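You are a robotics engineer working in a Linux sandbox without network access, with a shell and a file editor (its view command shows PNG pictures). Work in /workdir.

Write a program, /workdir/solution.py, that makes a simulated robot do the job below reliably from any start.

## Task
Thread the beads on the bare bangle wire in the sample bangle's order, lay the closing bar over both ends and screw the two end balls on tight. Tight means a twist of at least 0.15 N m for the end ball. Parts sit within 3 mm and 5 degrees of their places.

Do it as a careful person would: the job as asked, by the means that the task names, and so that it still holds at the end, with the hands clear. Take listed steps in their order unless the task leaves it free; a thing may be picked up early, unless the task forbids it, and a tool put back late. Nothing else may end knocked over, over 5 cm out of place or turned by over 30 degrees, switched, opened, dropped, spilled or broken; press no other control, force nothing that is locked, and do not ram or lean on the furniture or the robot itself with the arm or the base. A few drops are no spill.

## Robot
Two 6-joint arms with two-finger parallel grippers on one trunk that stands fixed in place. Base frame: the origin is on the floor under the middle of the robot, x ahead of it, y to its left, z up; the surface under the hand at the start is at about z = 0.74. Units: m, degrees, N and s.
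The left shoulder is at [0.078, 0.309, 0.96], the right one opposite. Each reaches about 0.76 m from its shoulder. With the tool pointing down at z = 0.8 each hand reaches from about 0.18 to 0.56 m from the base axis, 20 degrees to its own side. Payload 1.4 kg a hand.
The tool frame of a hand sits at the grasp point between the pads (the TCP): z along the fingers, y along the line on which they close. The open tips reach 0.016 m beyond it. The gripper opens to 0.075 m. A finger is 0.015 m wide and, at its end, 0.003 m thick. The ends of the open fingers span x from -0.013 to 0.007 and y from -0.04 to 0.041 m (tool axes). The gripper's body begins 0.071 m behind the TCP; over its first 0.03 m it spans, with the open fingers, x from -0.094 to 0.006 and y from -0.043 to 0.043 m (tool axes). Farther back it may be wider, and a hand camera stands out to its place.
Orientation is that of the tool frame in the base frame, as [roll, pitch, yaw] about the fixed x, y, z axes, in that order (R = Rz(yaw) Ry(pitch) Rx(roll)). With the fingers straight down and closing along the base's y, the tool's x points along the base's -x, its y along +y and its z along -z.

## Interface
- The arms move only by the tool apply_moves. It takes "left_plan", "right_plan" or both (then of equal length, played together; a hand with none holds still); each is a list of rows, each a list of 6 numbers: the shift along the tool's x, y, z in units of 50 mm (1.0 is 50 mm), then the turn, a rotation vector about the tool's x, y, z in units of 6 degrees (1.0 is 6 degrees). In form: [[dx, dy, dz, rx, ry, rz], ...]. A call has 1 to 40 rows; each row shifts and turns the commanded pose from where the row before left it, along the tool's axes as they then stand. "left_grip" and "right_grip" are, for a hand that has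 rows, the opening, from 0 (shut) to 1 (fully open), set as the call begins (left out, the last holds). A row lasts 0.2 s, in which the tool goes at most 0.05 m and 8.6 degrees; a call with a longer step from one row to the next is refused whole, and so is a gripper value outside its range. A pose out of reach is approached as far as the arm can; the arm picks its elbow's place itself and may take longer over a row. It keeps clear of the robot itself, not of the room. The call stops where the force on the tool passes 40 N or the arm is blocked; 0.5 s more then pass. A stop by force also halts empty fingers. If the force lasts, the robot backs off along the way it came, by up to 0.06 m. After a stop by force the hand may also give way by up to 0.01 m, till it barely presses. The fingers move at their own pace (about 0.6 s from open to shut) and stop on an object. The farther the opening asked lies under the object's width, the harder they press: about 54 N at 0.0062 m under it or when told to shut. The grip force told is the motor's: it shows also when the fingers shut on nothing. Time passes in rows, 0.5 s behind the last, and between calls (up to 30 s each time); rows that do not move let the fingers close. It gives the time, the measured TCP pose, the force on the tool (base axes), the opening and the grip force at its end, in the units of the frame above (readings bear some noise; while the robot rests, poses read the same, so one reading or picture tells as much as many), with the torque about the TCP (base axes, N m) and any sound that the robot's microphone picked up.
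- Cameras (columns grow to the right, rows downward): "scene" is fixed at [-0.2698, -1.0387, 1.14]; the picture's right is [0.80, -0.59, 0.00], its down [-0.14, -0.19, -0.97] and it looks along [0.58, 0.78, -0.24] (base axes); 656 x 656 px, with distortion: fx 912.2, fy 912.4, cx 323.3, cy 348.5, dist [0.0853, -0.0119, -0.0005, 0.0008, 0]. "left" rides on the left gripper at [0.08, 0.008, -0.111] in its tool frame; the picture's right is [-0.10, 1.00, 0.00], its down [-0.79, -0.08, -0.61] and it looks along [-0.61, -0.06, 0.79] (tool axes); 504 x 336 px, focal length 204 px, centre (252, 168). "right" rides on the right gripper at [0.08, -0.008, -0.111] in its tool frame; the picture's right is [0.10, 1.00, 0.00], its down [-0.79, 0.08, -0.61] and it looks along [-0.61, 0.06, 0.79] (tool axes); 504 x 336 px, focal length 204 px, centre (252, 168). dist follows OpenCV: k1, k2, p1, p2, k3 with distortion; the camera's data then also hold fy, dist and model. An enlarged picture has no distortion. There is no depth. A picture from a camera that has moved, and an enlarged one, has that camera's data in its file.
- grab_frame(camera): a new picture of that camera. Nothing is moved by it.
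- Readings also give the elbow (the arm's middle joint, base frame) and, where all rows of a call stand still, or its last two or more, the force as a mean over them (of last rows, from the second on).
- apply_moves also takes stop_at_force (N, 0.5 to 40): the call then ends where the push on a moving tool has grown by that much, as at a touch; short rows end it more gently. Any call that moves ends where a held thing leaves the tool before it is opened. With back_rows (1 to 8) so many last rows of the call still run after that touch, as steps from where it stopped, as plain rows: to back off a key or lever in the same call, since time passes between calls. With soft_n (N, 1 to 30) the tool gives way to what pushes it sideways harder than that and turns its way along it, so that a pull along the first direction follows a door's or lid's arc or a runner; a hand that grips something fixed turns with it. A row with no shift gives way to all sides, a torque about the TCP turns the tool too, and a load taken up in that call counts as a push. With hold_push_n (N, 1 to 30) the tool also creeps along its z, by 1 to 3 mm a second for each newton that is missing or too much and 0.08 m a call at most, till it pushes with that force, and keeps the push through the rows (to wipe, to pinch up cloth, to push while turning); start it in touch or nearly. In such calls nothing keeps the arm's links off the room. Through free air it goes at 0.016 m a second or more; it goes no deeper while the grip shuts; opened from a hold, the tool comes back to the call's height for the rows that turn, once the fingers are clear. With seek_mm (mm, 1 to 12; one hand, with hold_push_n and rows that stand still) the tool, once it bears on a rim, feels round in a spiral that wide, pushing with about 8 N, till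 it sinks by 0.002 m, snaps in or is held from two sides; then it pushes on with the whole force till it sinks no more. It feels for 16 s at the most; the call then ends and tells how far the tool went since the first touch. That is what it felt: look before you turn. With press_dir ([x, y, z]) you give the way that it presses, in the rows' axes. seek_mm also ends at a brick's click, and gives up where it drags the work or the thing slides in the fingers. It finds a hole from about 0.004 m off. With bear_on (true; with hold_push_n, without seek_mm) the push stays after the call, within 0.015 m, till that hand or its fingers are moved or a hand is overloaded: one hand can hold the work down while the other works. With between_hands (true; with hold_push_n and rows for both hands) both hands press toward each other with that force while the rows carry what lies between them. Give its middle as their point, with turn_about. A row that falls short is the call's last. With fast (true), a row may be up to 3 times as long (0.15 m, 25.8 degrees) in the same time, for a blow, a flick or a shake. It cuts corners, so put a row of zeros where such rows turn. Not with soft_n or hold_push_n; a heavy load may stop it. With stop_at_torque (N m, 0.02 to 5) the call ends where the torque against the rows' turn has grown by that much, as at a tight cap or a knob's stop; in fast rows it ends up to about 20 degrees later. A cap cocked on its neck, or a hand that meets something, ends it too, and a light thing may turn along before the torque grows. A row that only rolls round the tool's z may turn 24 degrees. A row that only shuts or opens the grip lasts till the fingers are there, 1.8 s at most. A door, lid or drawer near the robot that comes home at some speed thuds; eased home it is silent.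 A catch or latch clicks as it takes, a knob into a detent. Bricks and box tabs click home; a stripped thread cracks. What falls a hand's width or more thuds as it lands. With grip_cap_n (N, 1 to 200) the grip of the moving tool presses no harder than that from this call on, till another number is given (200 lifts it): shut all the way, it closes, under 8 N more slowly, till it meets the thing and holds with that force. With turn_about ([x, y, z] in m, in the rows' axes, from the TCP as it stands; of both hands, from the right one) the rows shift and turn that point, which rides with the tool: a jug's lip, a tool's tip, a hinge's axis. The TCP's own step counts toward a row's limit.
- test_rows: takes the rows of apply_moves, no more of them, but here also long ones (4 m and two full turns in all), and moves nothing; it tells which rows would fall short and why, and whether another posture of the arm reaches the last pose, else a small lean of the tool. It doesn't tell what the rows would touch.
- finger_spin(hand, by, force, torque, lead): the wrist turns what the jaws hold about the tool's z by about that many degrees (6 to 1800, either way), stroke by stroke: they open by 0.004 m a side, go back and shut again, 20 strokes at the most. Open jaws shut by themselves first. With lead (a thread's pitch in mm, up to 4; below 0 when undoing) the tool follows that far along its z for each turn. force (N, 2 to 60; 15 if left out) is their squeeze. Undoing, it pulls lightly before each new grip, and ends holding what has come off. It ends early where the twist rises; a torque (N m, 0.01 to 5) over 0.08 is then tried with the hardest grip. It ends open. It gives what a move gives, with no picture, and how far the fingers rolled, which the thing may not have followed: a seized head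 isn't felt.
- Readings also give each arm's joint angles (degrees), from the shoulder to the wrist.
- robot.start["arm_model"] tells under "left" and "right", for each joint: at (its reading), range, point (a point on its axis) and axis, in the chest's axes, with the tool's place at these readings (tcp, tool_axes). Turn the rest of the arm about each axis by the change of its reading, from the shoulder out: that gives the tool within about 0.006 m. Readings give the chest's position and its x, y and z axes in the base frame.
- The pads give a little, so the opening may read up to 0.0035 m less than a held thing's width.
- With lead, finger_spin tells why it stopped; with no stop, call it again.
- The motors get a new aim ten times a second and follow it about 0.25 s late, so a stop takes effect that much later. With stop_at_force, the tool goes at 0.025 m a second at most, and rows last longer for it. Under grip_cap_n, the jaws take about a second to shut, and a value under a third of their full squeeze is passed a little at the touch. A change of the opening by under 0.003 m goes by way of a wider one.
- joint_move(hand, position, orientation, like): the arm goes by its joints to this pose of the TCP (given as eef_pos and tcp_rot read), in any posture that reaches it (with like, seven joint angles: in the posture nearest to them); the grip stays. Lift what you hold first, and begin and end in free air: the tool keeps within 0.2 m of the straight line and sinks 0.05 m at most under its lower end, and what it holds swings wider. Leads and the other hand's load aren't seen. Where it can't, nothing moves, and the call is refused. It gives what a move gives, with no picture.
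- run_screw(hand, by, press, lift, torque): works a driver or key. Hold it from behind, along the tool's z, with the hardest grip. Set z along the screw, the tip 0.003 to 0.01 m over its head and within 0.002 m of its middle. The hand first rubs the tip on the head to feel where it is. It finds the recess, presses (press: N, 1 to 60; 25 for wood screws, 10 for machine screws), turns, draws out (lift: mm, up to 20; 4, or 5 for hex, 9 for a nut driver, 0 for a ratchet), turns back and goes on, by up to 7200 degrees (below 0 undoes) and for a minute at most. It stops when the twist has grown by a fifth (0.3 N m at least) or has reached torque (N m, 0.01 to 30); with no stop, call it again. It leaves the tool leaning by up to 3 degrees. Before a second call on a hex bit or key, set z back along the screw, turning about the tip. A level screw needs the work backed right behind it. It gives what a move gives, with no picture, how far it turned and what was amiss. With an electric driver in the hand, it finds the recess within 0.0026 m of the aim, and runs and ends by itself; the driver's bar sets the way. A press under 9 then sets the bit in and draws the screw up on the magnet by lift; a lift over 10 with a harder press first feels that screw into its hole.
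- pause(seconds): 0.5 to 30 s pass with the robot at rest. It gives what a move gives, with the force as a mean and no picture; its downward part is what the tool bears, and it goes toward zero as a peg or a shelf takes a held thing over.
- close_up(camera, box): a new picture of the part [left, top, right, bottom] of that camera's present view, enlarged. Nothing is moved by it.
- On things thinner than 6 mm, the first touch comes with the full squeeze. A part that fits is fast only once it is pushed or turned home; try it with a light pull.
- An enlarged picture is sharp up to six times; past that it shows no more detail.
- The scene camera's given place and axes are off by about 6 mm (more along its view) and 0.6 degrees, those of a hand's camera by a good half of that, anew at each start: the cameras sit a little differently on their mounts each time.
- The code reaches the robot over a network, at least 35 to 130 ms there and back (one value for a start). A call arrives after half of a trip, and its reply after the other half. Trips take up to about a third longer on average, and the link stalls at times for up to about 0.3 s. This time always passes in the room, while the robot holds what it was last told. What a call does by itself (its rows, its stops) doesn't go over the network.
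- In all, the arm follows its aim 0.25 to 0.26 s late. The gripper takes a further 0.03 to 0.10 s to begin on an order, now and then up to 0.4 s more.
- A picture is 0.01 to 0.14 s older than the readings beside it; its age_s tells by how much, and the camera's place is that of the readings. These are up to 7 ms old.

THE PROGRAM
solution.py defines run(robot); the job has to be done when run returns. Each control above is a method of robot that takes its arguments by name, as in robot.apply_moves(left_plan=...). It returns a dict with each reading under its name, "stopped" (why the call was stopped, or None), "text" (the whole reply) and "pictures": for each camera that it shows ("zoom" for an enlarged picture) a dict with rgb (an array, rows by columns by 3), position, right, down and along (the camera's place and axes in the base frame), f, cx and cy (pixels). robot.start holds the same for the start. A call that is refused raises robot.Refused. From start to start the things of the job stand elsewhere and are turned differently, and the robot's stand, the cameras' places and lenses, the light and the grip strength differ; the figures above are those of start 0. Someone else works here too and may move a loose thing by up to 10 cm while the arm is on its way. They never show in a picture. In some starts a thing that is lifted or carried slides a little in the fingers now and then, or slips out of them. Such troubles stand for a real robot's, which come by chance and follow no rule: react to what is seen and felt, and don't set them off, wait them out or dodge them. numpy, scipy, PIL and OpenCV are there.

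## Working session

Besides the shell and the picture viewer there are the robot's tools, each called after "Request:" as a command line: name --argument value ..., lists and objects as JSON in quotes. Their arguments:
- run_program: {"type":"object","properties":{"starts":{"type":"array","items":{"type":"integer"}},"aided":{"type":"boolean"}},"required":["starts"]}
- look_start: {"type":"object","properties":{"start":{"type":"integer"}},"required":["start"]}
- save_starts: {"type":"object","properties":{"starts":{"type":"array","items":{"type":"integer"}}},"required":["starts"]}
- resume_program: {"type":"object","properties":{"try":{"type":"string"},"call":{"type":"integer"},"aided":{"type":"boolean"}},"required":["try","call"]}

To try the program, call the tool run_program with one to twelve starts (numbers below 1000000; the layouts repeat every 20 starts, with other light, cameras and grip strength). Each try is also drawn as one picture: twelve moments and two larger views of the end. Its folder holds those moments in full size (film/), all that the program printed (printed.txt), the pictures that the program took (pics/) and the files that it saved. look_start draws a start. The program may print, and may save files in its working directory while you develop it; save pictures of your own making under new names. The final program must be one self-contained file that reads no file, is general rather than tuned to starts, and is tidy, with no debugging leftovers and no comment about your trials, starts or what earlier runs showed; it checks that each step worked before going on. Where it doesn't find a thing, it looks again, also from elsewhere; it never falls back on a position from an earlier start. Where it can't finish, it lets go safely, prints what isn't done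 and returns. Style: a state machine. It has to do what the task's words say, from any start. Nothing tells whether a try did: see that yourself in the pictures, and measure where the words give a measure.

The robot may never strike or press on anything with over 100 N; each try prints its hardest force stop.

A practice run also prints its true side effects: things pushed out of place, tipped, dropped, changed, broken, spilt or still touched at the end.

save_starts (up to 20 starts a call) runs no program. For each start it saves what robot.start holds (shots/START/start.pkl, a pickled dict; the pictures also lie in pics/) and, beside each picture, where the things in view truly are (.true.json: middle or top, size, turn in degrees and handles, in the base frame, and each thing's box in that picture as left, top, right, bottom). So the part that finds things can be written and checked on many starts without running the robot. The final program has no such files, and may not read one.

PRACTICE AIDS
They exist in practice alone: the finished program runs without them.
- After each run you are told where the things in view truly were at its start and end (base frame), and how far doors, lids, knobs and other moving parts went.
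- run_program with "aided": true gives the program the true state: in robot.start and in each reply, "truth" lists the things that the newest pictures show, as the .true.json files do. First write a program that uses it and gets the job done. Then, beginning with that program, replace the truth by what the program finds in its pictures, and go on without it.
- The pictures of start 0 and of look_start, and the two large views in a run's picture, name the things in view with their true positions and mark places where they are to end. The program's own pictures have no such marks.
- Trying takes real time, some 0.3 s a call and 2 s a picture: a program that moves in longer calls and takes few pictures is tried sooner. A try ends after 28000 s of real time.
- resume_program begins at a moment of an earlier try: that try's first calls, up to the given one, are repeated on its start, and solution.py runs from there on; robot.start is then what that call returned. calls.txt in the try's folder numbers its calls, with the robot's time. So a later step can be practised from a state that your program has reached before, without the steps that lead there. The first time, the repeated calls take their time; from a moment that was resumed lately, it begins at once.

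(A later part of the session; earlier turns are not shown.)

```bash
cd /workdir && cat src/30_round.py src/35_shape.py src/40_calib.py
```

```text
# ---------------------------------------------------------------- beads and balls in pictures

# Redness and blueness of each kind of round part against the table's.
PALETTE = {'white': (-0.06, 0.19), 'teal': (-1.84, 1.09), 'pink': (1.12, 0.24), 'yellow': (0.27, -2.13),
           'purple': (0.64, 1.44), 'red': (2.31, -0.69), 'orange': (1.31, -1.86), 'blue': (-1.12, 2.04),
           'ball': (0.28, -1.32)}


@dataclass(eq=False)
class Sighting:
    """A round thing in one picture."""
    view: View
    ray: np.ndarray
    distance: float
    roundness: float
    kind: str
    free: float

    def at(self, z=TABLE_Z + RADIUS):
        return meet_level(self.view.eye, self.view.frame[:3, :3] @ self.ray, z)


def colour_of(tone):
    """The palette's name for a tone that is given against the table's, or None."""
    misses = {name: norm(tone[1:] - np.array(hue)) / (0.13 + 0.3 * norm(hue)) for name, hue in PALETTE.items()}
    name = min(misses, key=misses.get)
    return name if misses[name] < 1 else None


def kind_of(tone, table_tone):
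    """The kind of round part with a tone that is given against the table's. Gold is paler than yellow."""
    name = colour_of(tone)
    if name in ('yellow', 'ball'):
        _, green, blue = rgb_of(tone + table_tone) / rgb_of(table_tone)
        return 'ball' if blue > green * (0.27 + 0.15 * green) else 'yellow'
    return None if name == 'white' and tone[0] < -0.8 else name


def is_stand(tone):
    return (tone[..., 1] < -0.8) & (np.abs(tone[..., 2] - 0.6) < 0.7)


def is_ground(tone):
    """Whether tones, given against the table's, are those of the table, a beading board or the stand's foot."""
    return (np.abs(tone[..., 1]) < 0.25) & (np.abs(tone[..., 2]) < 0.62) & (tone[..., 0] > -1.25) | is_stand(tone)


def round_spots(view, floor=0.12):
    """Places on the table where a bead-sized disc stands out from all that is round it."""
    middle = view.on_level(np.array(view.rgb.shape[1::-1]) / 2, TABLE_Z)
    size = RADIUS * view.focal / norm(middle - view.eye)
    step = max(2, int(size / 6))
    pixels = view.pixels(step)
    points = view.on_level(pixels, TABLE_Z + RADIUS)
    rays = unit(points - view.eye)
    across = unit(np.cross(rays, view.frame[:3, 1]))
    a, b = (view.project(points + RADIUS * e) - pixels for e in (across, np.cross(rays, across)))
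    image = tones(view.rgb, max(0.8, size / 12))
    steps = [norm(sample(image, pixels + 0.7 * (a * c + b * s)) - sample(image, pixels + 1.25 * (a * c + b * s)))
             for c, s in circle(20)]
    score = np.sort(steps, 0)[2:9].mean(0)
    score[(points[..., 0] < 0.13) | (points[..., 0] > 0.92) | (np.abs(points[..., 1]) > 0.75)] = 0
    peaks = (score > floor) & (score == cv2.dilate(score, np.ones((7, 7), np.uint8)))
    return sorted(zip(score[peaks], points[peaks]), key=lambda spot: -spot[0])


def fit_round(view, point):
    """Fit the outline of the bead-sized ball that lies about at a point."""
    radius = 32.0
    patch = view.facing(point, RADIUS / radius, 60)
    image = tones(patch.rgb, max(1.0, 0.5 * patch.focal / view.focal))
    spokes = circle(72)
    centre = patch.centre.copy()
    design = np.c_[spokes, np.ones(len(spokes))]
    for reach in (9, 4):
        radii = radius + np.arange(-reach, reach + 0.1, 0.5)
        along = centre + spokes[:, None] * radii[:, None]
        best = norm(sample(image, along + spokes[:, None]) - sample(image, along - spokes[:, None])).argmax(1)
        edge, found = centre + spokes * radii[best, None], (best > 0) & (best < len(radii) - 1)
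        for scale in (4, 2, 1.5, 1, 1, 1):
            miss = norm(edge - centre) - radius
            weight = found / (1 + (miss / scale) ** 2) + 1e-6
            step = np.linalg.lstsq(design * weight[:, None], miss * weight, rcond=None)[0]
            centre, radius = centre + step[:2], radius + step[2]
    inside = np.median(image[norm(patch.pixels() - np.clip(centre, 30, 90)) < 26], 0) - view.table_tone
    ring = sample(image, centre + 46 * spokes) - view.table_tone
    return Sighting(view, patch.ray(centre) @ view.frame[:3, :3], RADIUS * patch.focal / max(radius, 1.0),
                    np.mean(found & (np.abs(miss) < 2)), kind_of(inside, view.table_tone), np.mean(is_ground(ring)))


def sight_round_parts(view):
    """The beads and balls that a picture shows on the table."""
    out = []
    for contrast, point in round_spots(view):
        size = RADIUS * view.focal / local(view.frame, point)[2]
        if size < 4.2 or not view.shows(point, 1.2 * size) or any(norm(s.at() - point) < 0.01 for s in out):
            continue
        seen = fit_round(view, point)
        if (seen.kind and seen.roundness > 0.42 and seen.free > 0.6 and (seen.kind == 'white' or contrast > 0.5)
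                and 0.8 < seen.distance / norm(point - view.eye) < 1.35):
            out.append(seen)
    return out
# ---------------------------------------------------------------- exact shapes in close pictures

@dataclass(eq=False)
class Shape:
    """Points on the edges of a body, each with its direction and the normals of the two faces that meet there.

    Edges that are not solid must be missing in a picture: they mark where a rod has ended.
    """
    points: np.ndarray
    tangents: np.ndarray
    normals: np.ndarray
    sharp: np.ndarray
    solid: np.ndarray

    @classmethod
    def of(cls, edges, missing=()):
        columns = [np.broadcast_arrays(*edge, i < len(edges)) for i, edge in enumerate([*edges, *missing])]
        points, tangents, first, second, sharp, solid = (np.concatenate(c) for c in zip(*columns))
        return cls(points, unit(tangents), np.stack([first, second], 1), sharp[:, 0], solid[:, 0])

    @classmethod
    def joined(cls, pieces, frame, view):
        """What a picture shows of a body made of several shapes, each at its place. Each hides those before it."""
        columns, hidden = [], view.covered([], 1)
        for shape, own in reversed(pieces):
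            points, rotation = place(frame @ own, shape.points), own[:3, :3].T
            shown = view.shows(points, 3) & (sample(hidden, view.project(points)) == 0)
            hidden |= view.covered([points[shape.solid]], 1)
            columns.append([column[shown] for column in (place(own, shape.points), shape.tangents @ rotation,
                                                         shape.normals @ rotation, shape.sharp, shape.solid)])
        return cls(*(np.concatenate(c) for c in zip(*columns)))

    def seen_from(self, eye):
        front = np.einsum('nij,nj->ni', self.normals, eye - self.points) > 0
        return np.where(self.sharp, front.any(1), front[:, 0] != front[:, 1])


def rim(radius, centre, normal):
    """The edge of an upright hole."""
    out = level(np.arange(0, 360, 10))
    return centre + radius * out, np.cross(UP, out), normal, normal, True


def lathe(profile, sharp):
    """The edges of a turned body. The profile gives radius and height in mm, from the bottom up."""
    out = level(np.arange(0, 360, 6))
    before, after = (level(np.arange(0, 360, 6) + half) for half in (-3, 3))
    profile = np.array(profile) / 1000
    runs = np.diff(profile, axis=0)
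    edges = []
    for i, ((r, h), (dr, dh)) in enumerate(zip(profile, runs)):
        if i:
            below = runs[i - 1, 1] * out - runs[i - 1, 0] * UP
            edges.append((r * out + h * UP, np.cross(UP, out), below, dh * out - dr * UP, i in sharp))
        count = round(dh / (0.09 * profile[:, 0].max()))
        for t in (np.arange(count) + 0.5) / max(count, 1):
            edges.append(((r + t * dr) * out + (h + t * dh) * UP, dr * out + dh * UP,
                          dh * before - dr * UP, dh * after - dr * UP, False))
    return edges


def cuboid(size):
    edges = []
    for along, first, second in (np.roll(np.eye(3), k, 0) for k in range(3)):
        steps = np.arange(0.001, size @ along, 0.0015 if size @ along > 0.03 else 0.0007)[:, None] - size @ along / 2
        for a, b in itertools.product((first, -first), (second, -second)):
            edges.append(((a + b) * size / 2 + steps * along, along, a, b, True))
    return edges


BEAD = Shape.of(lathe([(0, -6), (6.17, -6), (7.43, -4), (7.93, -1.7), (7.93, 1.7), (7.43, 4), (6.17, 6), (0, 6)], (1, 6))
                + [rim(0.0035, side * 0.006 * UP, side * UP) for side in (-1, 1)])
BALL = Shape.of(lathe([(0, -7.5), (5.58, -7.5), (7.3, -5.1), (7.95, -2), (7.95, 1.75), (6.8, 5.3), (4.15, 7.5),
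                       (0, 7.5)], (1,)) + [rim(0.0028, -0.0075 * UP, -UP)])
BALL_MOUTH = Shape.of([rim(radius, -0.0075 * UP, -UP) for radius in (0.0027, 0.0029, 0.0056)])
BAR_HOLES = np.outer([-0.5, 0.5], [WIRE_SPAN, 0, 0])
BAR = Shape.of(cuboid(BAR_SIZE) + [rim(0.0032, hole + UP * BAR_SIZE / 2, UP) for hole in BAR_HOLES])
THREAD = [(1.97, -5.9), (1.95, -0.8), (0.7, 0), (0, 0)]
OVER_THE_TIP = lathe([(1.97, 1), (1.97, 6)], ())
WIRE_END = Shape.of(lathe([(1.97, -11)] + THREAD, (1,)), missing=OVER_THE_TIP)
WIRE_STUB = Shape.of(lathe(THREAD, ()), missing=OVER_THE_TIP)
WIRE_PIECE = Shape.of(lathe([(1.97, -1), (1.97, 1)], ()))


@dataclass(eq=False)
class Fit:
    """Where one picture shows a body, and the share of its edges that the picture bears out."""
    frame: np.ndarray
    support: float
    view: View

    @property
    def position(self):
        return self.frame[:3, 3]

    @property
    def axis(self):
        return self.frame[:3, 2]


class Edges:
    """The edges that a picture shows round a point."""

    def __init__(self, view, point, reach, pixel_size=0.0001, in_front=()):
        self.view, self.pixel_size = view, pixel_size
        self.patch = view.facing(point, pixel_size, int(reach / pixel_size))
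        self.hidden = self.patch.covered(in_front, int(0.001 / pixel_size))
        blur = max(1.2, 0.7 * self.patch.focal / view.focal)
        light = (self.patch.rgb / np.float32(255)) ** 1.5
        image = cv2.transform(cv2.GaussianBlur(light, (0, 0), blur), OPPONENT_COLOURS)
        self.faint = 0.018 * (cv2.blur(image[..., 0], (15, 15)) + 0.01)
        self.slopes = [cv2.Sobel(image, -1, *order, scale=1 / 8) for order in ((1, 0), (0, 1))]
        self.maps = None

    def outline(self, shape, frame, solid=True):
        """The visible edge points of a body: in space, in the patch, and their normals in the patch."""
        seen = shape.seen_from(local(frame, self.view.eye)) & (shape.solid == solid)
        points, tangents = place(frame, shape.points[seen]), shape.tangents[seen] @ frame[:3, :3].T
        free = sample(self.hidden, self.patch.project(points)) == 0
        points, tangents = points[free], tangents[free]
        pixels = self.patch.project(points)
        along = unit(self.patch.project(points + 1e-5 * tangents) - pixels + 1e-12)
        return points, pixels, along[:, ::-1] * [1, -1]

    @staticmethod
    def strength(across, along, faint):
        return np.maximum(across - along, 0) / (across + faint)

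    def search(self, shape, frame, reach):
        """The body shifted across the line of sight to where its outline matches best, and the match."""
        if self.maps is None:
            gx, gy = self.slopes
            slopes = [norm(gx * c + gy * s) for c, s in np.float32(circle(24)[:12])]
            strengths = [self.strength(slopes[k], slopes[k - 6], self.faint) for k in range(12)]
            self.maps = [cv2.blur(cv2.dilate(s, None, iterations=2), (3, 3)) for s in strengths]
        span, count = int(reach / self.pixel_size), 1
        score = np.zeros((2 * span + 1,) * 2, np.float32)
        for solid, tally in ((True, np.add), (False, np.subtract)):
            _, pixels, normals = self.outline(shape, frame, solid)
            count += solid * len(pixels)
            bins = np.round(np.arctan2(normals[:, 1], normals[:, 0]) * 12 / np.pi).astype(int) % 12
            for (u, v), k in zip(np.clip(np.round(pixels).astype(int), span, len(self.maps[0]) - span - 1), bins):
                tally(score, self.maps[k][v - span:v + span + 1, u - span:u + span + 1], out=score)
        _, best, _, where = cv2.minMaxLoc(score)
        scale = norm(frame[:3, 3] - self.view.eye) / self.patch.focal
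        return shifted(frame, self.patch.frame[:3, :2] @ (np.array(where) - span) * scale), best / count

    def misses(self, shape, frame, reach):
        """How far, in pixels, the picture's edges lie off the outline, how clear they are, and the derivatives."""
        points, pixels, normals = self.outline(shape, frame)
        if len(points) < 8:
            return np.zeros(1), np.zeros(1), np.zeros((1, 6))
        offsets = np.arange(-reach, reach + 0.1, 0.25)
        gx, gy = (sample(s, pixels[:, None] + normals[:, None] * offsets[:, None]) for s in self.slopes)
        c, s = normals.T[..., None, None]
        across, along = cv2.blur(norm(gx * c + gy * s), (5, 1)), norm(gy * c - gx * s)
        rows, best = np.arange(len(points)), across.argmax(1)
        clear = self.strength(across[rows, best], along[rows, best], sample(self.faint, pixels))
        clear *= (best > 0) & (best < len(offsets) - 1)
        pull = normals @ self.patch.frame[:3, :2].T
        sight = (points - self.view.eye) / local(self.patch.frame, points)[:, 2:]
        pull = pull - np.sum(pull * sight, 1, keepdims=True) * self.patch.frame[:3, 2]
        pull *= self.patch.focal / local(self.patch.frame, points)[:, 2:]
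        return offsets[best], clear, np.c_[pull, np.cross(points - frame[:3, 3], pull)]

    def fit(self, shape, frame, depth=0.01, tilt=0.01, spin=0.01):
        """Move the body till its outline lies on the picture's edges. The rest says how far off it may be."""
        sight, axis, moved = unit(frame[:3, 3] - self.view.eye), frame[:3, 2], np.zeros(6)
        prior = np.diag([1e4] * 3 + [np.radians(tilt) ** -2] * 3)
        prior[:3, :3] += np.outer(sight, sight) / depth ** 2
        prior[3:, 3:] += np.outer(axis, axis) * (np.radians(spin) ** -2 - np.radians(tilt) ** -2)
        for reach, scale in ((7, 4), (6, 3), (4, 2), (3, 1.2), (3, 0.8), (3, 0.8)):
            miss, clear, slope = self.misses(shape, frame, reach)
            weighted = slope.T * clear / (1 + (miss / scale) ** 2)
            step = np.linalg.solve(weighted @ slope + prior, weighted @ miss - prior @ moved)
            frame, moved = pose(turn(step[3:]) @ frame[:3, :3], frame[:3, 3] + step[:3]), moved + step
        return Fit(frame, float(np.mean((clear > 0.25) & (np.abs(miss) < 1.3))), self.view)

    def find(self, shape, frames, reach, keep=1, **leeway):
        """The best fit that comes of several guesses, each of which may be off by the reach."""
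        found = sorted((self.search(shape, frame, reach) for frame in frames), key=lambda f: -f[1])
        return max((self.fit(shape, frame, **leeway) for frame, _ in found[:keep]), key=lambda f: f.support)
# ---------------------------------------------------------------- calibration

def fingertips(opening):
    """The points of the two fingers that stand out farthest in the hand's picture (tool axes)."""
    return np.array([[0.0065, side * (opening / 2 + 0.0017), 0.015] for side in (-1, 1)])


def measure_table_tone(views):
    found = []
    for view in views:
        points = view.on_level(view.pixels(4), TABLE_Z)
        image = tones(view.rgb)[::4, ::4][(np.abs(points[..., 0] - 0.52) < 0.28) & (np.abs(points[..., 1]) < 0.45)]
        if len(image) > 100:
            found.append(np.median(image[image[:, 0] >= np.median(image[:, 0])], 0))
    return np.median(found, 0)


def sight_fingertip(views, tip):
    """The ray to a fingertip in the camera's axes. It is what stays dark in all pictures."""
    mount = views[0].chain.given_mount
    in_tool = [View(v.rgb, v.focal, v.centre, mount) for v in views]
    patches = [v.facing(tip, 0.0001, 130) for v in in_tool if v.shows(tip, 15)]
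    grey = np.percentile([p.rgb.max(2) for p in patches], 75, axis=0)
    dark = grey < (np.percentile(grey, 1) + np.percentile(grey, 70)) / 2
    _, labels, stats, _ = cv2.connectedComponentsWithStats(dark.astype(np.uint8))
    rows, columns = np.nonzero(labels == 1 + stats[1:, cv2.CC_STAT_AREA].argmax())
    return patches[0].ray([columns[rows < rows.min() + 12].mean(), rows.min()]) @ mount[:3, :3]


def group_sightings(sightings, gate):
    """Sightings of one and the same thing, the nearest first."""
    groups = []
    for seen in sorted(sightings, key=lambda s: s.distance):
        def miss(group):
            point = local(seen.view.frame, group[0].at())
            return norm(np.cross(point, seen.ray))
        same = min((g for g in groups if g[0].kind == seen.kind), key=miss, default=None)
        if same and miss(same) < gate:
            same.append(seen)
        else:
            groups.append([seen])
    return groups


def rest_height(group):
    """Height of a round part's middle, by whether the table or a grey board shows round it."""
    view, point = group[0].view, group[0].at()
    ring = np.c_[point[:2] + 0.012 * circle(36), np.full(36, TABLE_Z + 0.004)]
    ring = ring[norm(np.cross(ring - point, unit(point - view.eye))) > 1.25 * RADIUS]
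    on_board = np.mean(sample(tones(view.rgb), view.project(ring))[:, 2] - view.table_tone[2] > 0.2) > 0.2
    return TABLE_Z + on_board * BOARD_HEIGHT + (BALL_HEIGHT if group[0].kind == 'ball' else BEAD_HEIGHT) / 2


def calibrate(views, sightings, opening):
    """Fit both arms' errors so that all pictures agree on where the beads and the fingertips are."""
    chains = list(dict.fromkeys(v.chain for v in views))
    tips = fingertips(opening)
    tip_rays = [np.array([sight_fingertip([v for v in views if v.chain is c], t) for t in tips]) for c in chains]
    stations = {}
    for view in views:
        stations.setdefault((view.chain, view.joints.tobytes()), []).append(view)
    central = [min((v for v in views if v.chain is c), key=lambda v: norm(v.eye[:2] - [0.35, 0])) for c in chains]
    size = len(chains) * len(Chain.ERROR_SCALE)

    def apply(x):
        for chain, part in zip(chains, np.split(x[:size], len(chains))):
            chain.errors = Chain.USUAL_ERRORS + part * Chain.ERROR_SCALE
        for same in stations.values():
            tool = same[0].chain.true(same[0].joints)
            for each in same:
                each.put(tool)
        tip_miss = [unit(local(c.mount, tips)) - rays for c, rays in zip(chains, tip_rays)]
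        off_reading = [(v.tool - v.chain.nominal(v.joints))[:3, 3] / [0.003, 0.007, 0.006] for v in central]
        return np.r_[x[:size], np.ravel(tip_miss) / 0.0007, np.ravel(off_reading)]

    def softened(miss):
        length = norm(miss)[:, None] + 1e-9
        return (miss / length * np.sqrt(4 * np.log1p(length ** 2 / 4))).ravel()

    clear = [s for s in sightings if s.kind != 'white' and s.roundness > 0.6 and s.free > 0.9]
    x = np.zeros(size)
    for gate in (0.09, 0.04, 0.02):
        apply(x)
        points = np.array([s.at() for s in clear])
        pairs = np.array([(i, j) for i, j in itertools.combinations(range(len(clear)), 2)
                          if clear[i].kind == clear[j].kind and norm(points[i] - points[j]) < gate])
        if len(pairs) < 20:
            raise Trouble('too few beads are in sight to check the cameras by')

        def pair_misses(y):
            prior = apply(y)
            at = np.array([s.at() for s in clear])
            return np.r_[prior, softened((at[pairs[:, 0]] - at[pairs[:, 1]]) / (gate / 8))]
        x = least_squares(pair_misses, x, max_nfev=8).x

    apply(x)
    groups = [g for g in group_sightings([s for s in sightings if s.roundness > 0.55 and s.free > 0.9], 0.009)
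              if len(g) > 1]
    marks = np.array([g[0].at(rest_height(g)) for g in groups])
    seen = [s for g in groups for s in g]
    index = np.repeat(np.arange(len(groups)), [len(g) for g in groups])
    rays = np.array([s.ray for s in seen])

    def ray_misses(y):
        prior, moves = apply(y), y[size:].reshape(-1, 3) / 1000
        frames = np.array([s.view.frame for s in seen])
        expected = np.einsum('ni,nij->nj', (marks + moves)[index] - frames[:, :3, 3], frames[:, :3, :3])
        return np.r_[prior, softened((unit(expected) - rays) / 0.0015), softened(moves[:, 2:] / 0.0005)]
    apply(least_squares(ray_misses, np.r_[x, np.zeros(marks.size)], max_nfev=12).x)
```

```bash
cd /workdir && cat src/45_layout.py src/47_parts.py src/48_table.py
```

```text
# ---------------------------------------------------------------- the things on the table

STAND_RADIUS = 0.05
STAND_TOP_Z = TABLE_Z + 0.012
BOARD_SIZE = np.array([0.22, 0.17])
SAMPLE_TOP_Z = TABLE_Z + 0.15
CHARM_DROP = 0.08
# The beads on one side of a bangle, from the charm up: to the side, below the wire's ends (m), and their lean (degrees).
BEAD_PLACES = [(0.02, 0.0775, 57), (0.029, 0.068, 36), (0.035, 0.056, 14), (0.036, 0.043, 0), (0.036, 0.0305, 0),
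               (0.036, 0.0185, 0)]


@dataclass(eq=False)
class Block:
    """An upright box with round corners, which the hands keep clear of."""
    middle: np.ndarray
    top: float
    size: tuple = (0.0, 0.0)
    yaw: float = 0.0
    radius: float = 0.0

    def beside(self, points):
        axes = level(np.array([self.yaw, self.yaw + 90]))
        out = np.abs((points - self.middle) @ axes.T) - np.divide(self.size, 2)
        return norm(np.maximum(out, 0)) + np.minimum(out.max(-1), 0) - self.radius

    def gap(self, points):
        out = np.stack([self.beside(points), points[..., 2] - self.top], -1)
        return norm(np.maximum(out, 0)) + np.minimum(out.max(-1), 0)


class TopView:
    """The table from above, put together from the hands' pictures."""
    CELL = 0.002

    def __init__(self, views, opening):
        self.views = views
        self.tones = [tones(v.rgb) - np.float32(v.table_tone) for v in views]
        self.open = [1 - v.covered([place(v.tool, finger_corners(opening, s)) for s in (-1, 1)], 8) for v in views]

    def patches(self, test, z, share=0.6, smooth=3, nearness=0):
        """The patches on a level whose tones pass a test in most pictures, the largest first.

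        The greater the nearness, the more the near pictures count.
        """
        grid = np.stack(np.meshgrid(np.arange(0.16, 0.92, self.CELL), np.arange(-0.8, 0.8, self.CELL), z), -1)[:, :, 0]
        passed, shown = np.zeros((2,) + grid.shape[:2])
        for view, image, free in zip(self.views, self.tones, self.open):
            pixels = view.project(grid)
            weight = sample(free, pixels) * view.shows(grid) / norm(grid - view.eye) ** nearness
            passed += weight * sample(test(image).astype(np.float32), pixels)
            shown += weight
        mask = (passed > share * shown + 1e-3).astype(np.uint8)
        for operation in (cv2.MORPH_CLOSE, cv2.MORPH_OPEN):
            mask = cv2.morphologyEx(mask, operation, cv2.getStructuringElement(cv2.MORPH_ELLIPSE, (smooth, smooth)))
        outlines = cv2.findContours(mask, cv2.RETR_EXTERNAL, cv2.CHAIN_APPROX_SIMPLE)[0]
        blocks = []
        for outline in sorted(outlines, key=cv2.contourArea, reverse=True):
            middle, size, yaw = cv2.minAreaRect(grid[outline[:, 0, 1], outline[:, 0, 0], :2].astype(np.float32))
            blocks.append(Block(np.r_[middle, z], z, (max(size), min(size)), wrap(yaw + 90 * (size[1] > size[0]), 180)))
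        return blocks

    def stand(self):
        for patch in self.patches(is_stand, STAND_TOP_Z, smooth=13):
            if np.abs(np.array(patch.size) - 2 * STAND_RADIUS).max() < 0.014 and abs(patch.middle[1]) < 0.35:
                return Block(patch.middle, STAND_TOP_Z, radius=STAND_RADIUS)
        raise Trouble('the stand is not in sight')

    def boards(self):
        patches = self.patches(lambda t: (t[..., 0] < -0.15) & (norm(t[..., 1:] - [-0.05, 0.42]) < 0.2),
                               TABLE_Z + BOARD_HEIGHT, 0.5, 11)
        return [Block(p.middle, p.top, BOARD_SIZE, p.yaw) for p in patches
                if np.abs(p.size - BOARD_SIZE + 0.018).max() < 0.02]

    def cups(self):
        """Dishes, which show round at the height of their rim, and taller cups."""
        patches = self.patches(lambda t: norm(t[..., 1:]) > 0.7, TABLE_Z + 0.04, 0.8, 15)
        return [Block(p.middle, TABLE_Z + (0.04 if p.size[0] - p.size[1] < 0.016 else 0.11), (p.size[0] - p.size[1], 0),
                      p.yaw, p.size[1] / 2) for p in patches if 0.04 < p.size[1] < 0.16 and abs(p.middle[1]) > 0.35]

    def bar(self):
        best = None
        for patch in self.patches(lambda t: t[..., 0] + np.minimum(t[..., 2], 0) < -1.05, BAR_REST_Z, 0.4, 5, nearness=4):
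            shown = [v for v in self.views if v.shows(patch.middle, 40)]
            if shown and 0.05 < patch.size[0] < 0.135 and patch.size[1] < 0.06:
                view = min(shown, key=lambda v: norm(v.eye - patch.middle))
                fit = find_bar(view, patch.middle, patch.yaw + np.arange(-15, 16, 3), 0.025, 0.0005)
                best = max(best or fit, fit, key=lambda f: f.support)
        return best.frame if best and best.support > 0.45 else None

    def sample(self):
        """Roughly, the frame of the sample bangle: a red charm, beads and a gold bar before a dark board."""
        def spots(pairs):
            return np.array([[0, side * y, -drop] for side in (1, -1) for y, drop, *_ in pairs])
        signs = [(spots([(0, CHARM_DROP)]), lambda t: t[..., 1] > 0.7),
                 (spots([(0.01, 0.0095), (0.025, 0.0095), (0.036, 0)]), lambda t: t[..., 2] < -0.6),
                 (spots([(0.005, 0.052), (0.018, 0.047), (0.021, 0.037), (0.021, 0.027)]), is_charcoal),
                 (spots(BEAD_PLACES), lambda t: ~is_charcoal(t))]
        masks = [[cv2.GaussianBlur(test(image) * np.float32(free), (0, 0), 1.8) for _, test in signs]
                 for image, free in zip(self.tones, self.open)]

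        def best(places):
            frames = np.array([upright(yaw, p) for p in places for yaw in range(-70, 71, 5)])
            points = [np.einsum('fij,nj->fni', frames[:, :3, :3], p) + frames[:, None, :3, 3] for p, _ in signs]
            scores = sum(np.prod([(sample(m, view.project(p)) * view.shows(p)).mean(1) + 0.05
                                  for m, p in zip(its_masks, points)], 0) for view, its_masks in zip(self.views, masks))
            return frames[scores.argmax()]

        charms = [p.middle + CHARM_DROP * UP for p in self.patches(signs[0][1], SAMPLE_TOP_Z - CHARM_DROP, 0.3, 1)
                  if p.size[0] < 0.03]
        if not charms:
            raise Trouble('the sample bangle is not in sight')
        rough, steps = best(charms)[:3, 3], np.arange(-0.006, 0.0061, 0.002)
        return best([rough + [x, y, 0] for x in steps for y in steps])


def is_charcoal(tone):
    return (tone[..., 0] < -0.65) & (norm(tone[..., 1:] - [0, 0.25]) < 0.5)


def find_bar(view, middle, yaws, reach, pixel_size):
    """Fit the closing bar, which lies flat near a place with one of these headings."""
    edges = Edges(view, middle, reach + 0.056, pixel_size)
    frame, _ = max((edges.search(BAR, upright(yaw, middle), reach) for yaw in yaws),
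                   key=lambda found: found[1])
    frame[:3, 3] = meet_level(view.eye, frame[:3, 3] - view.eye, middle[2])
    return edges.fit(BAR, frame, depth=0.005, spin=5)
# ---------------------------------------------------------------- the parts and the bangle

@dataclass(eq=False)
class Part:
    """A bead (by its colour), a 'ball' or the 'bar'. The z of its frame is what points up on the wire's end."""
    kind: str
    frame: np.ndarray
    tried: list = field(default_factory=list)

    def __str__(self):
        return {'ball': 'end ball', 'bar': 'closing bar'}.get(self.kind, f'{self.kind} bead')

    @property
    def is_bead(self):
        return self.kind not in ('ball', 'bar')

    @property
    def position(self):
        return self.frame[:3, 3]

    @property
    def shape(self):
        return {'ball': BALL, 'bar': BAR}.get(self.kind, BEAD)

    @property
    def height(self):
        return {'ball': BALL_HEIGHT, 'bar': BAR_SIZE[2]}.get(self.kind, BEAD_HEIGHT)

    @property
    def depth(self):
        """How far its middle lies above the ground."""
        if self.kind == 'bar':
            return float(np.clip(self.position[2] - TABLE_Z, self.height / 2 + 0.001, 0.007))
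        return self.height / 2 if abs(self.frame[2, 2]) > 0.95 else RADIUS

    @property
    def block(self):
        if self.kind == 'bar':
            return Block(self.position, self.position[2] + self.height / 2, (0.1, 0.034), heading(self.frame[:3, 0]))
        return Block(self.position, self.position[2] + self.depth, radius=RADIUS)

    def kind_in(self, view):
        """What kind of round part a picture shows on this one's flank."""
        eye = local(self.frame, view.eye)
        flank = view.facing(place(self.frame, 0.9 * RADIUS * unit(eye * [1, 1, 0])), 0.0002, 14)
        return kind_of(np.median(tones(flank.rgb), (0, 1)) - view.table_tone, view.table_tone)

    def fit_lie(self, views):
        """Find how a round part lies: on one of its ends, on its side, or leaning on something."""
        lies = [(0, 0, 0.1)] + [(yaw, 90, 0) for yaw in range(0, 180 if self.is_bead else 360, 15)]
        lies += [(yaw, tilt, 0) for yaw in range(0, 360, 30) for tilt in (30, 60)] if self.is_bead else [(0, 180, 0)]
        found = []
        for view, point in views:
            edges = Edges(view, point, 0.012, 0.00015)
            found.append([])
            for yaw, tilt, favour in lies:
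                fit = edges.find(self.shape, [upright(yaw, point, tilt)], 0.0015, tilt=10 if self.is_bead else 1)
                shows_mouth = not self.is_bead and fit.axis @ unit(point - view.eye) > 0.45
                mouth = edges.fit(BALL_MOUTH, fit.frame, depth=1e-4).support if shows_mouth else 0
                found[-1].append((fit.support + favour * (fit.axis[2] > 0.98) + 2 * max(mouth - 0.4, 0), fit))
        best = np.sum([[score for score, _ in row] for row in found], 0).argmax()
        fit = found[0][best][1]
        tilt = np.degrees(np.arccos(fit.axis[2]))
        tilt -= wrap(tilt, 90) * (abs(wrap(tilt, 90)) < 10)
        self.frame = upright(heading(fit.axis), (fit.position + views[0][1]) / 2, tilt)
        return fit.support


class Bangle:
    """A bangle. Its frame lies midway between the wire's ends, with y toward the left one.

    places holds its parts in these axes, in the order in which they go on; count tells how many are on.
    """

    def __init__(self, frame):
        self.frame, self.count = frame, 0
        self.places = [Part('bead', upright(90 * end, [0, end * y, -drop], lean))
                       for y, drop, lean in BEAD_PLACES for end in (1, -1)]
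        self.places.append(Part('bar', upright(90, [0, 0, -0.01])))
        self.places += [Part('ball', upright(0, [0, end * WIRE_SPAN / 2, 0.003])) for end in (1, -1)]

    @property
    def middle(self):
        return self.frame[:3, 3]

    @property
    def yaw(self):
        return heading(self.frame[:3, 0])

    @property
    def next(self):
        return self.places[self.count]

    @property
    def has_bar(self):
        return self.count > 2 * len(BEAD_PLACES)

    @property
    def end(self):
        """Which end the next part goes on: 1 left, -1 right, 0 both."""
        return np.sign(self.next.position[1])

    @property
    def block(self):
        return Block(self.middle, self.middle[2] + RADIUS, (0, WIRE_SPAN), self.yaw, RADIUS)

    @property
    def corners(self):
        return place(self.frame, [(0, y, z) for y in (-0.04, 0.04) for z in (-CHARM_DROP, 0.005)])

    def tip(self, end):
        return place(self.frame, [0, end * WIRE_SPAN / 2, 0])

    def find(self, view, turns):
        """Find it in a picture, turned by about one of these angles. Returns whether the picture bears that out."""
        bare = WIRE_STUB if self.has_bar else WIRE_END
        pieces = [(p.shape if i < self.count else WIRE_PIECE, p.frame) for i, p in enumerate(self.places)
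                  if p.is_bead or i < self.count]
        pieces += [(bare, upright(0, ball.position * [1, 1, 0])) for ball in self.places[self.count:][-2:]]
        edges = Edges(view, self.corners.mean(0), 0.07, 0.00025)
        frame, sight = self.frame, unit(self.middle - view.eye)
        for angles, step, reach in ((turns, 0.004, 0.01), (range(-3, 4), 0.0015, 0.003)):
            guesses = [upright(heading(frame[:3, 0]) + angle, frame[:3, 3] + k * step * sight)
                       for angle in angles for k in (-1, 0, 1)]
            fit = edges.find(Shape.joined(pieces, frame, view), guesses, reach, keep=2, depth=0.005, tilt=1, spin=5)
            frame = upright(heading(fit.frame[:3, 0]), fit.position)
        note('wire', fit.support, frame[:3, 3] * 1e3, heading(frame[:3, 0]))
        if fit.support > 0.33:
            self.frame = frame
        return self.frame is frame

    def find_end(self, view, reach, in_front):
        """Find the bare end that the next bead goes on. Its distance from the camera follows from the span of both."""
        tips = np.array([self.tip(1), self.tip(-1)])
        edges = [Edges(view, tip, 0.015 + reach, 0.00013, in_front) for tip in tips]
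        for leeway in (reach, 0.0018):
            fits = [near.find(WIRE_END, [upright(0, tip)], leeway, depth=1e-4) for near, tip in zip(edges, tips)]
            clearer = np.argmax([fit.support for fit in fits])
            tips += fits[clearer].position - tips[clearer]
        note('ends', *[f.support for f in fits], (fits[0].position - self.tip(1)) * 1e3, (fits[1].position - self.tip(-1)) * 1e3)
        rays = np.array([fit.position - view.eye for fit in fits])
        along, sights = self.frame[:3, 1], unit(rays)
        weights = np.eye(3) + 10 * np.outer(along, along)
        design = np.vstack([weights @ (sights.T * [1, -1]), 0.12 * np.eye(2)])
        fars = np.linalg.lstsq(design, np.r_[weights @ (WIRE_SPAN * along - rays[0] + rays[1]), 0, 0], rcond=None)[0]
        left, right = view.eye + rays + fars[:, None] * sights
        note('fars', fars * 1e3, (left - right - WIRE_SPAN * along) * 1e3)
        found = (fits[0].support * fits[1].support > 0.22 and norm(left - right - WIRE_SPAN * along) < 0.0025
                 and np.abs(fars).max() < reach)
        if found:
            self.frame = shifted(self.frame, (left if self.end > 0 else right) - self.tip(self.end))
        return found

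    def part_at(self, index):
        return Part(self.places[index].kind, self.frame @ self.places[index].frame)
# ---------------------------------------------------------------- what is where

def hand_spheres(opening):
    """Spheres that cover the fingers, and others that cover the rest of the hand: x, y, z (tool axes) and radius."""
    outline = np.array([(0.007, -0.06), (0.007, 0.016), (-0.006, 0.016), (-0.075, -0.06)])
    edge = np.concatenate([np.linspace(a, b, n) for a, b, n in zip(outline, outline[1:], (16, 4, 20))])
    fingers = [(x, side * y, z, 0) for x, z in edge for side in (-1, 1) for y in (RADIUS + 0.002, opening / 2 + 0.0035)]
    body = [(x, y, -0.073, 0.002) for x in np.linspace(-0.092, 0.004, 6) for y in np.linspace(-0.041, 0.041, 5)]
    cube = [0.087, 0, -0.12] + np.array(list(itertools.product((-0.009, 0.009), (-0.017, 0, 0.017), (-0.009, 0.009)))) @ turn([0, 0.66, 0])
    camera = [(*corner, 0.004) for corner in cube] + [(x, 0, -0.125, 0.006) for x in (0.0, 0.02, 0.04, 0.06)]
    motor = [(-0.044, 0, z, 0.034) for z in (-0.105, -0.13)]
    return np.array(fingers), np.array(body + camera + motor)


class Table:
    """The things on the table, as last seen."""
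    SURFACE = Block(TABLE_Z * UP, TABLE_Z, (4.0, 4.0))
    TRUNK = Block(np.zeros(3), 0.875, (0.33, 0.9))

    def __init__(self):
        self.cups, self.boards, self.parts = [], [], []
        self.bangle = self.sample = self.stand = None

    def find_fixtures(self, top):
        """Find the things that stay on the table."""
        stand = top.stand()
        if not (self.sample and self.sample.count):
            self.sample = Bangle(top.sample())
        self.stand, self.boards, self.cups = stand, self.boards or top.boards(), self.cups or top.cups()
        self.bangle = self.bangle or Bangle(np.eye(4))
        self.bangle.frame[:3, 3] = [*stand.middle[:2], WIRE_TOP_Z]

    def find_parts(self, top, sightings):
        bar = None if self.bangle.has_bar else top.bar()
        if bar is not None:
            self.parts = [part for part in self.parts if part.kind != 'bar'] + [Part('bar', bar)]
        groups = group_sightings([seen for seen in sightings if self.is_loose(seen)], 0.008)
        for group in sorted(groups, key=len, reverse=True):
            if len(group) > 1 or group[0].roundness > 0.7:
                self.add(group[0].kind, self.rest_point(group))

    @property
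    def fixtures(self):
        """The tall things: cups, the bangle, and the sample with its base and its back board."""
        frame, yaw = self.sample.frame, self.sample.yaw
        return self.cups + [self.bangle.block, Block(frame[:3, 3], TABLE_Z + 0.055, (0.055, 0.112), yaw),
                            Block(place(frame, [0.008, 0, 0]), SAMPLE_TOP_Z + 0.03, (0.036, 0.1), yaw)]

    def is_loose(self, seen):
        """Whether a sighting is of a part on the table, not of something on a tall thing before it."""
        line = np.linspace(seen.at(), seen.view.eye, 100)
        return all(b.gap(line).min() > 0 for b in self.fixtures + [p.block for p in self.parts if p.kind == 'bar'])

    def rest_point(self, group):
        on_stand = group[0].at(STAND_TOP_Z + 0.007)
        return on_stand if self.stand.beside(on_stand) < 0 else group[0].at(rest_height(group))

    def add(self, kind, point):
        if not any(norm(p.position - point) < 0.011 for p in self.parts):
            self.parts.append(Part(kind, upright(0, point)))

    def update(self, view, middle, radius):
        """Take the round parts about a place from a new picture. Returns the kinds and places of those it shows."""
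        found = [(s.kind, self.rest_point([s])) for s in sight_round_parts(view) if self.is_loose(s)]
        self.parts = [p for p in self.parts if p.kind == 'bar' or norm(p.position - middle) > radius
                      or any(p.kind == kind and norm(p.position - point) < 0.012 for kind, point in found)]
        for kind, point in found:
            self.add(kind, point)
        return found

    def blocks(self, without=None):
        return ([self.SURFACE, self.TRUNK, self.stand] + self.fixtures + self.boards
                + [p.block for p in self.parts if without is None or norm(p.position - without.position) > 0.01])

    def in_sight(self, eye, part):
        """Whether nothing stands between a camera and the upper half of a part."""
        line = np.linspace(part.position, eye, 60)[3:]
        return all(np.all((b.beside(line) > RADIUS) | (line[:, 2] > b.top)) for b in self.blocks(part))

    def room(self, goal, opening, part):
        """How much room the hand has when it is at a part. Down to -0.004 m it may still do."""
        fingers, rest = hand_spheres(opening)
        finger_points, rest_points = place(goal, fingers[:, :3]), place(goal, rest[:, :3])
        gaps = []
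        for block in self.blocks(part):
            finger_gap, rest_gap = block.gap(finger_points).min(), (block.gap(rest_points) - rest[:, 3]).min()
            if block.top > TABLE_Z + 0.03:
                gaps.append(min(finger_gap, rest_gap) - 0.009)
            else:
                gaps.append(2 * rest_gap - 0.004)
                if block.top > part.position[2] - part.depth + 0.004:
                    gaps.append(finger_gap)
        return min(gaps)

    def admits(self, arm, goal, spare=0.01):
        """Whether an arm reaches a pose, with its wrist clear of the tall things."""
        wrist = arm.wrist_spheres(arm.solve(goal, arm.zero, spare)[0])
        gaps = [block.gap(place(goal, wrist[:, :3])) - wrist[:, 3] for block in self.fixtures + [self.TRUNK]]
        return np.min(gaps) > 0.008 and arm.reaches(goal, spare)

    def rise(self, tool, spheres):
        """By how much a tool pose must be raised so that these spheres pass well above everything."""
        points, radii = place(tool, spheres[:, :3]), spheres[:, 3]
        return max(np.max((b.top + 0.022 + radii - points[:, 2]) * (b.beside(points) < radii + 0.03), initial=0)
                   for b in self.blocks())

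    def free_spots(self, room):
        """Bare places that both hands reach easily, the handiest first."""
        spots = np.array([(x, y, TABLE_Z) for x in np.arange(0.28, 0.46, 0.02) for y in np.arange(-0.2, 0.21, 0.02)])
        spots = spots[np.all([b.beside(spots) > room for b in self.blocks()[1:]], 0)]
        return spots[np.argsort(norm(spots[:, :2] - [0.34, 0]))]
```

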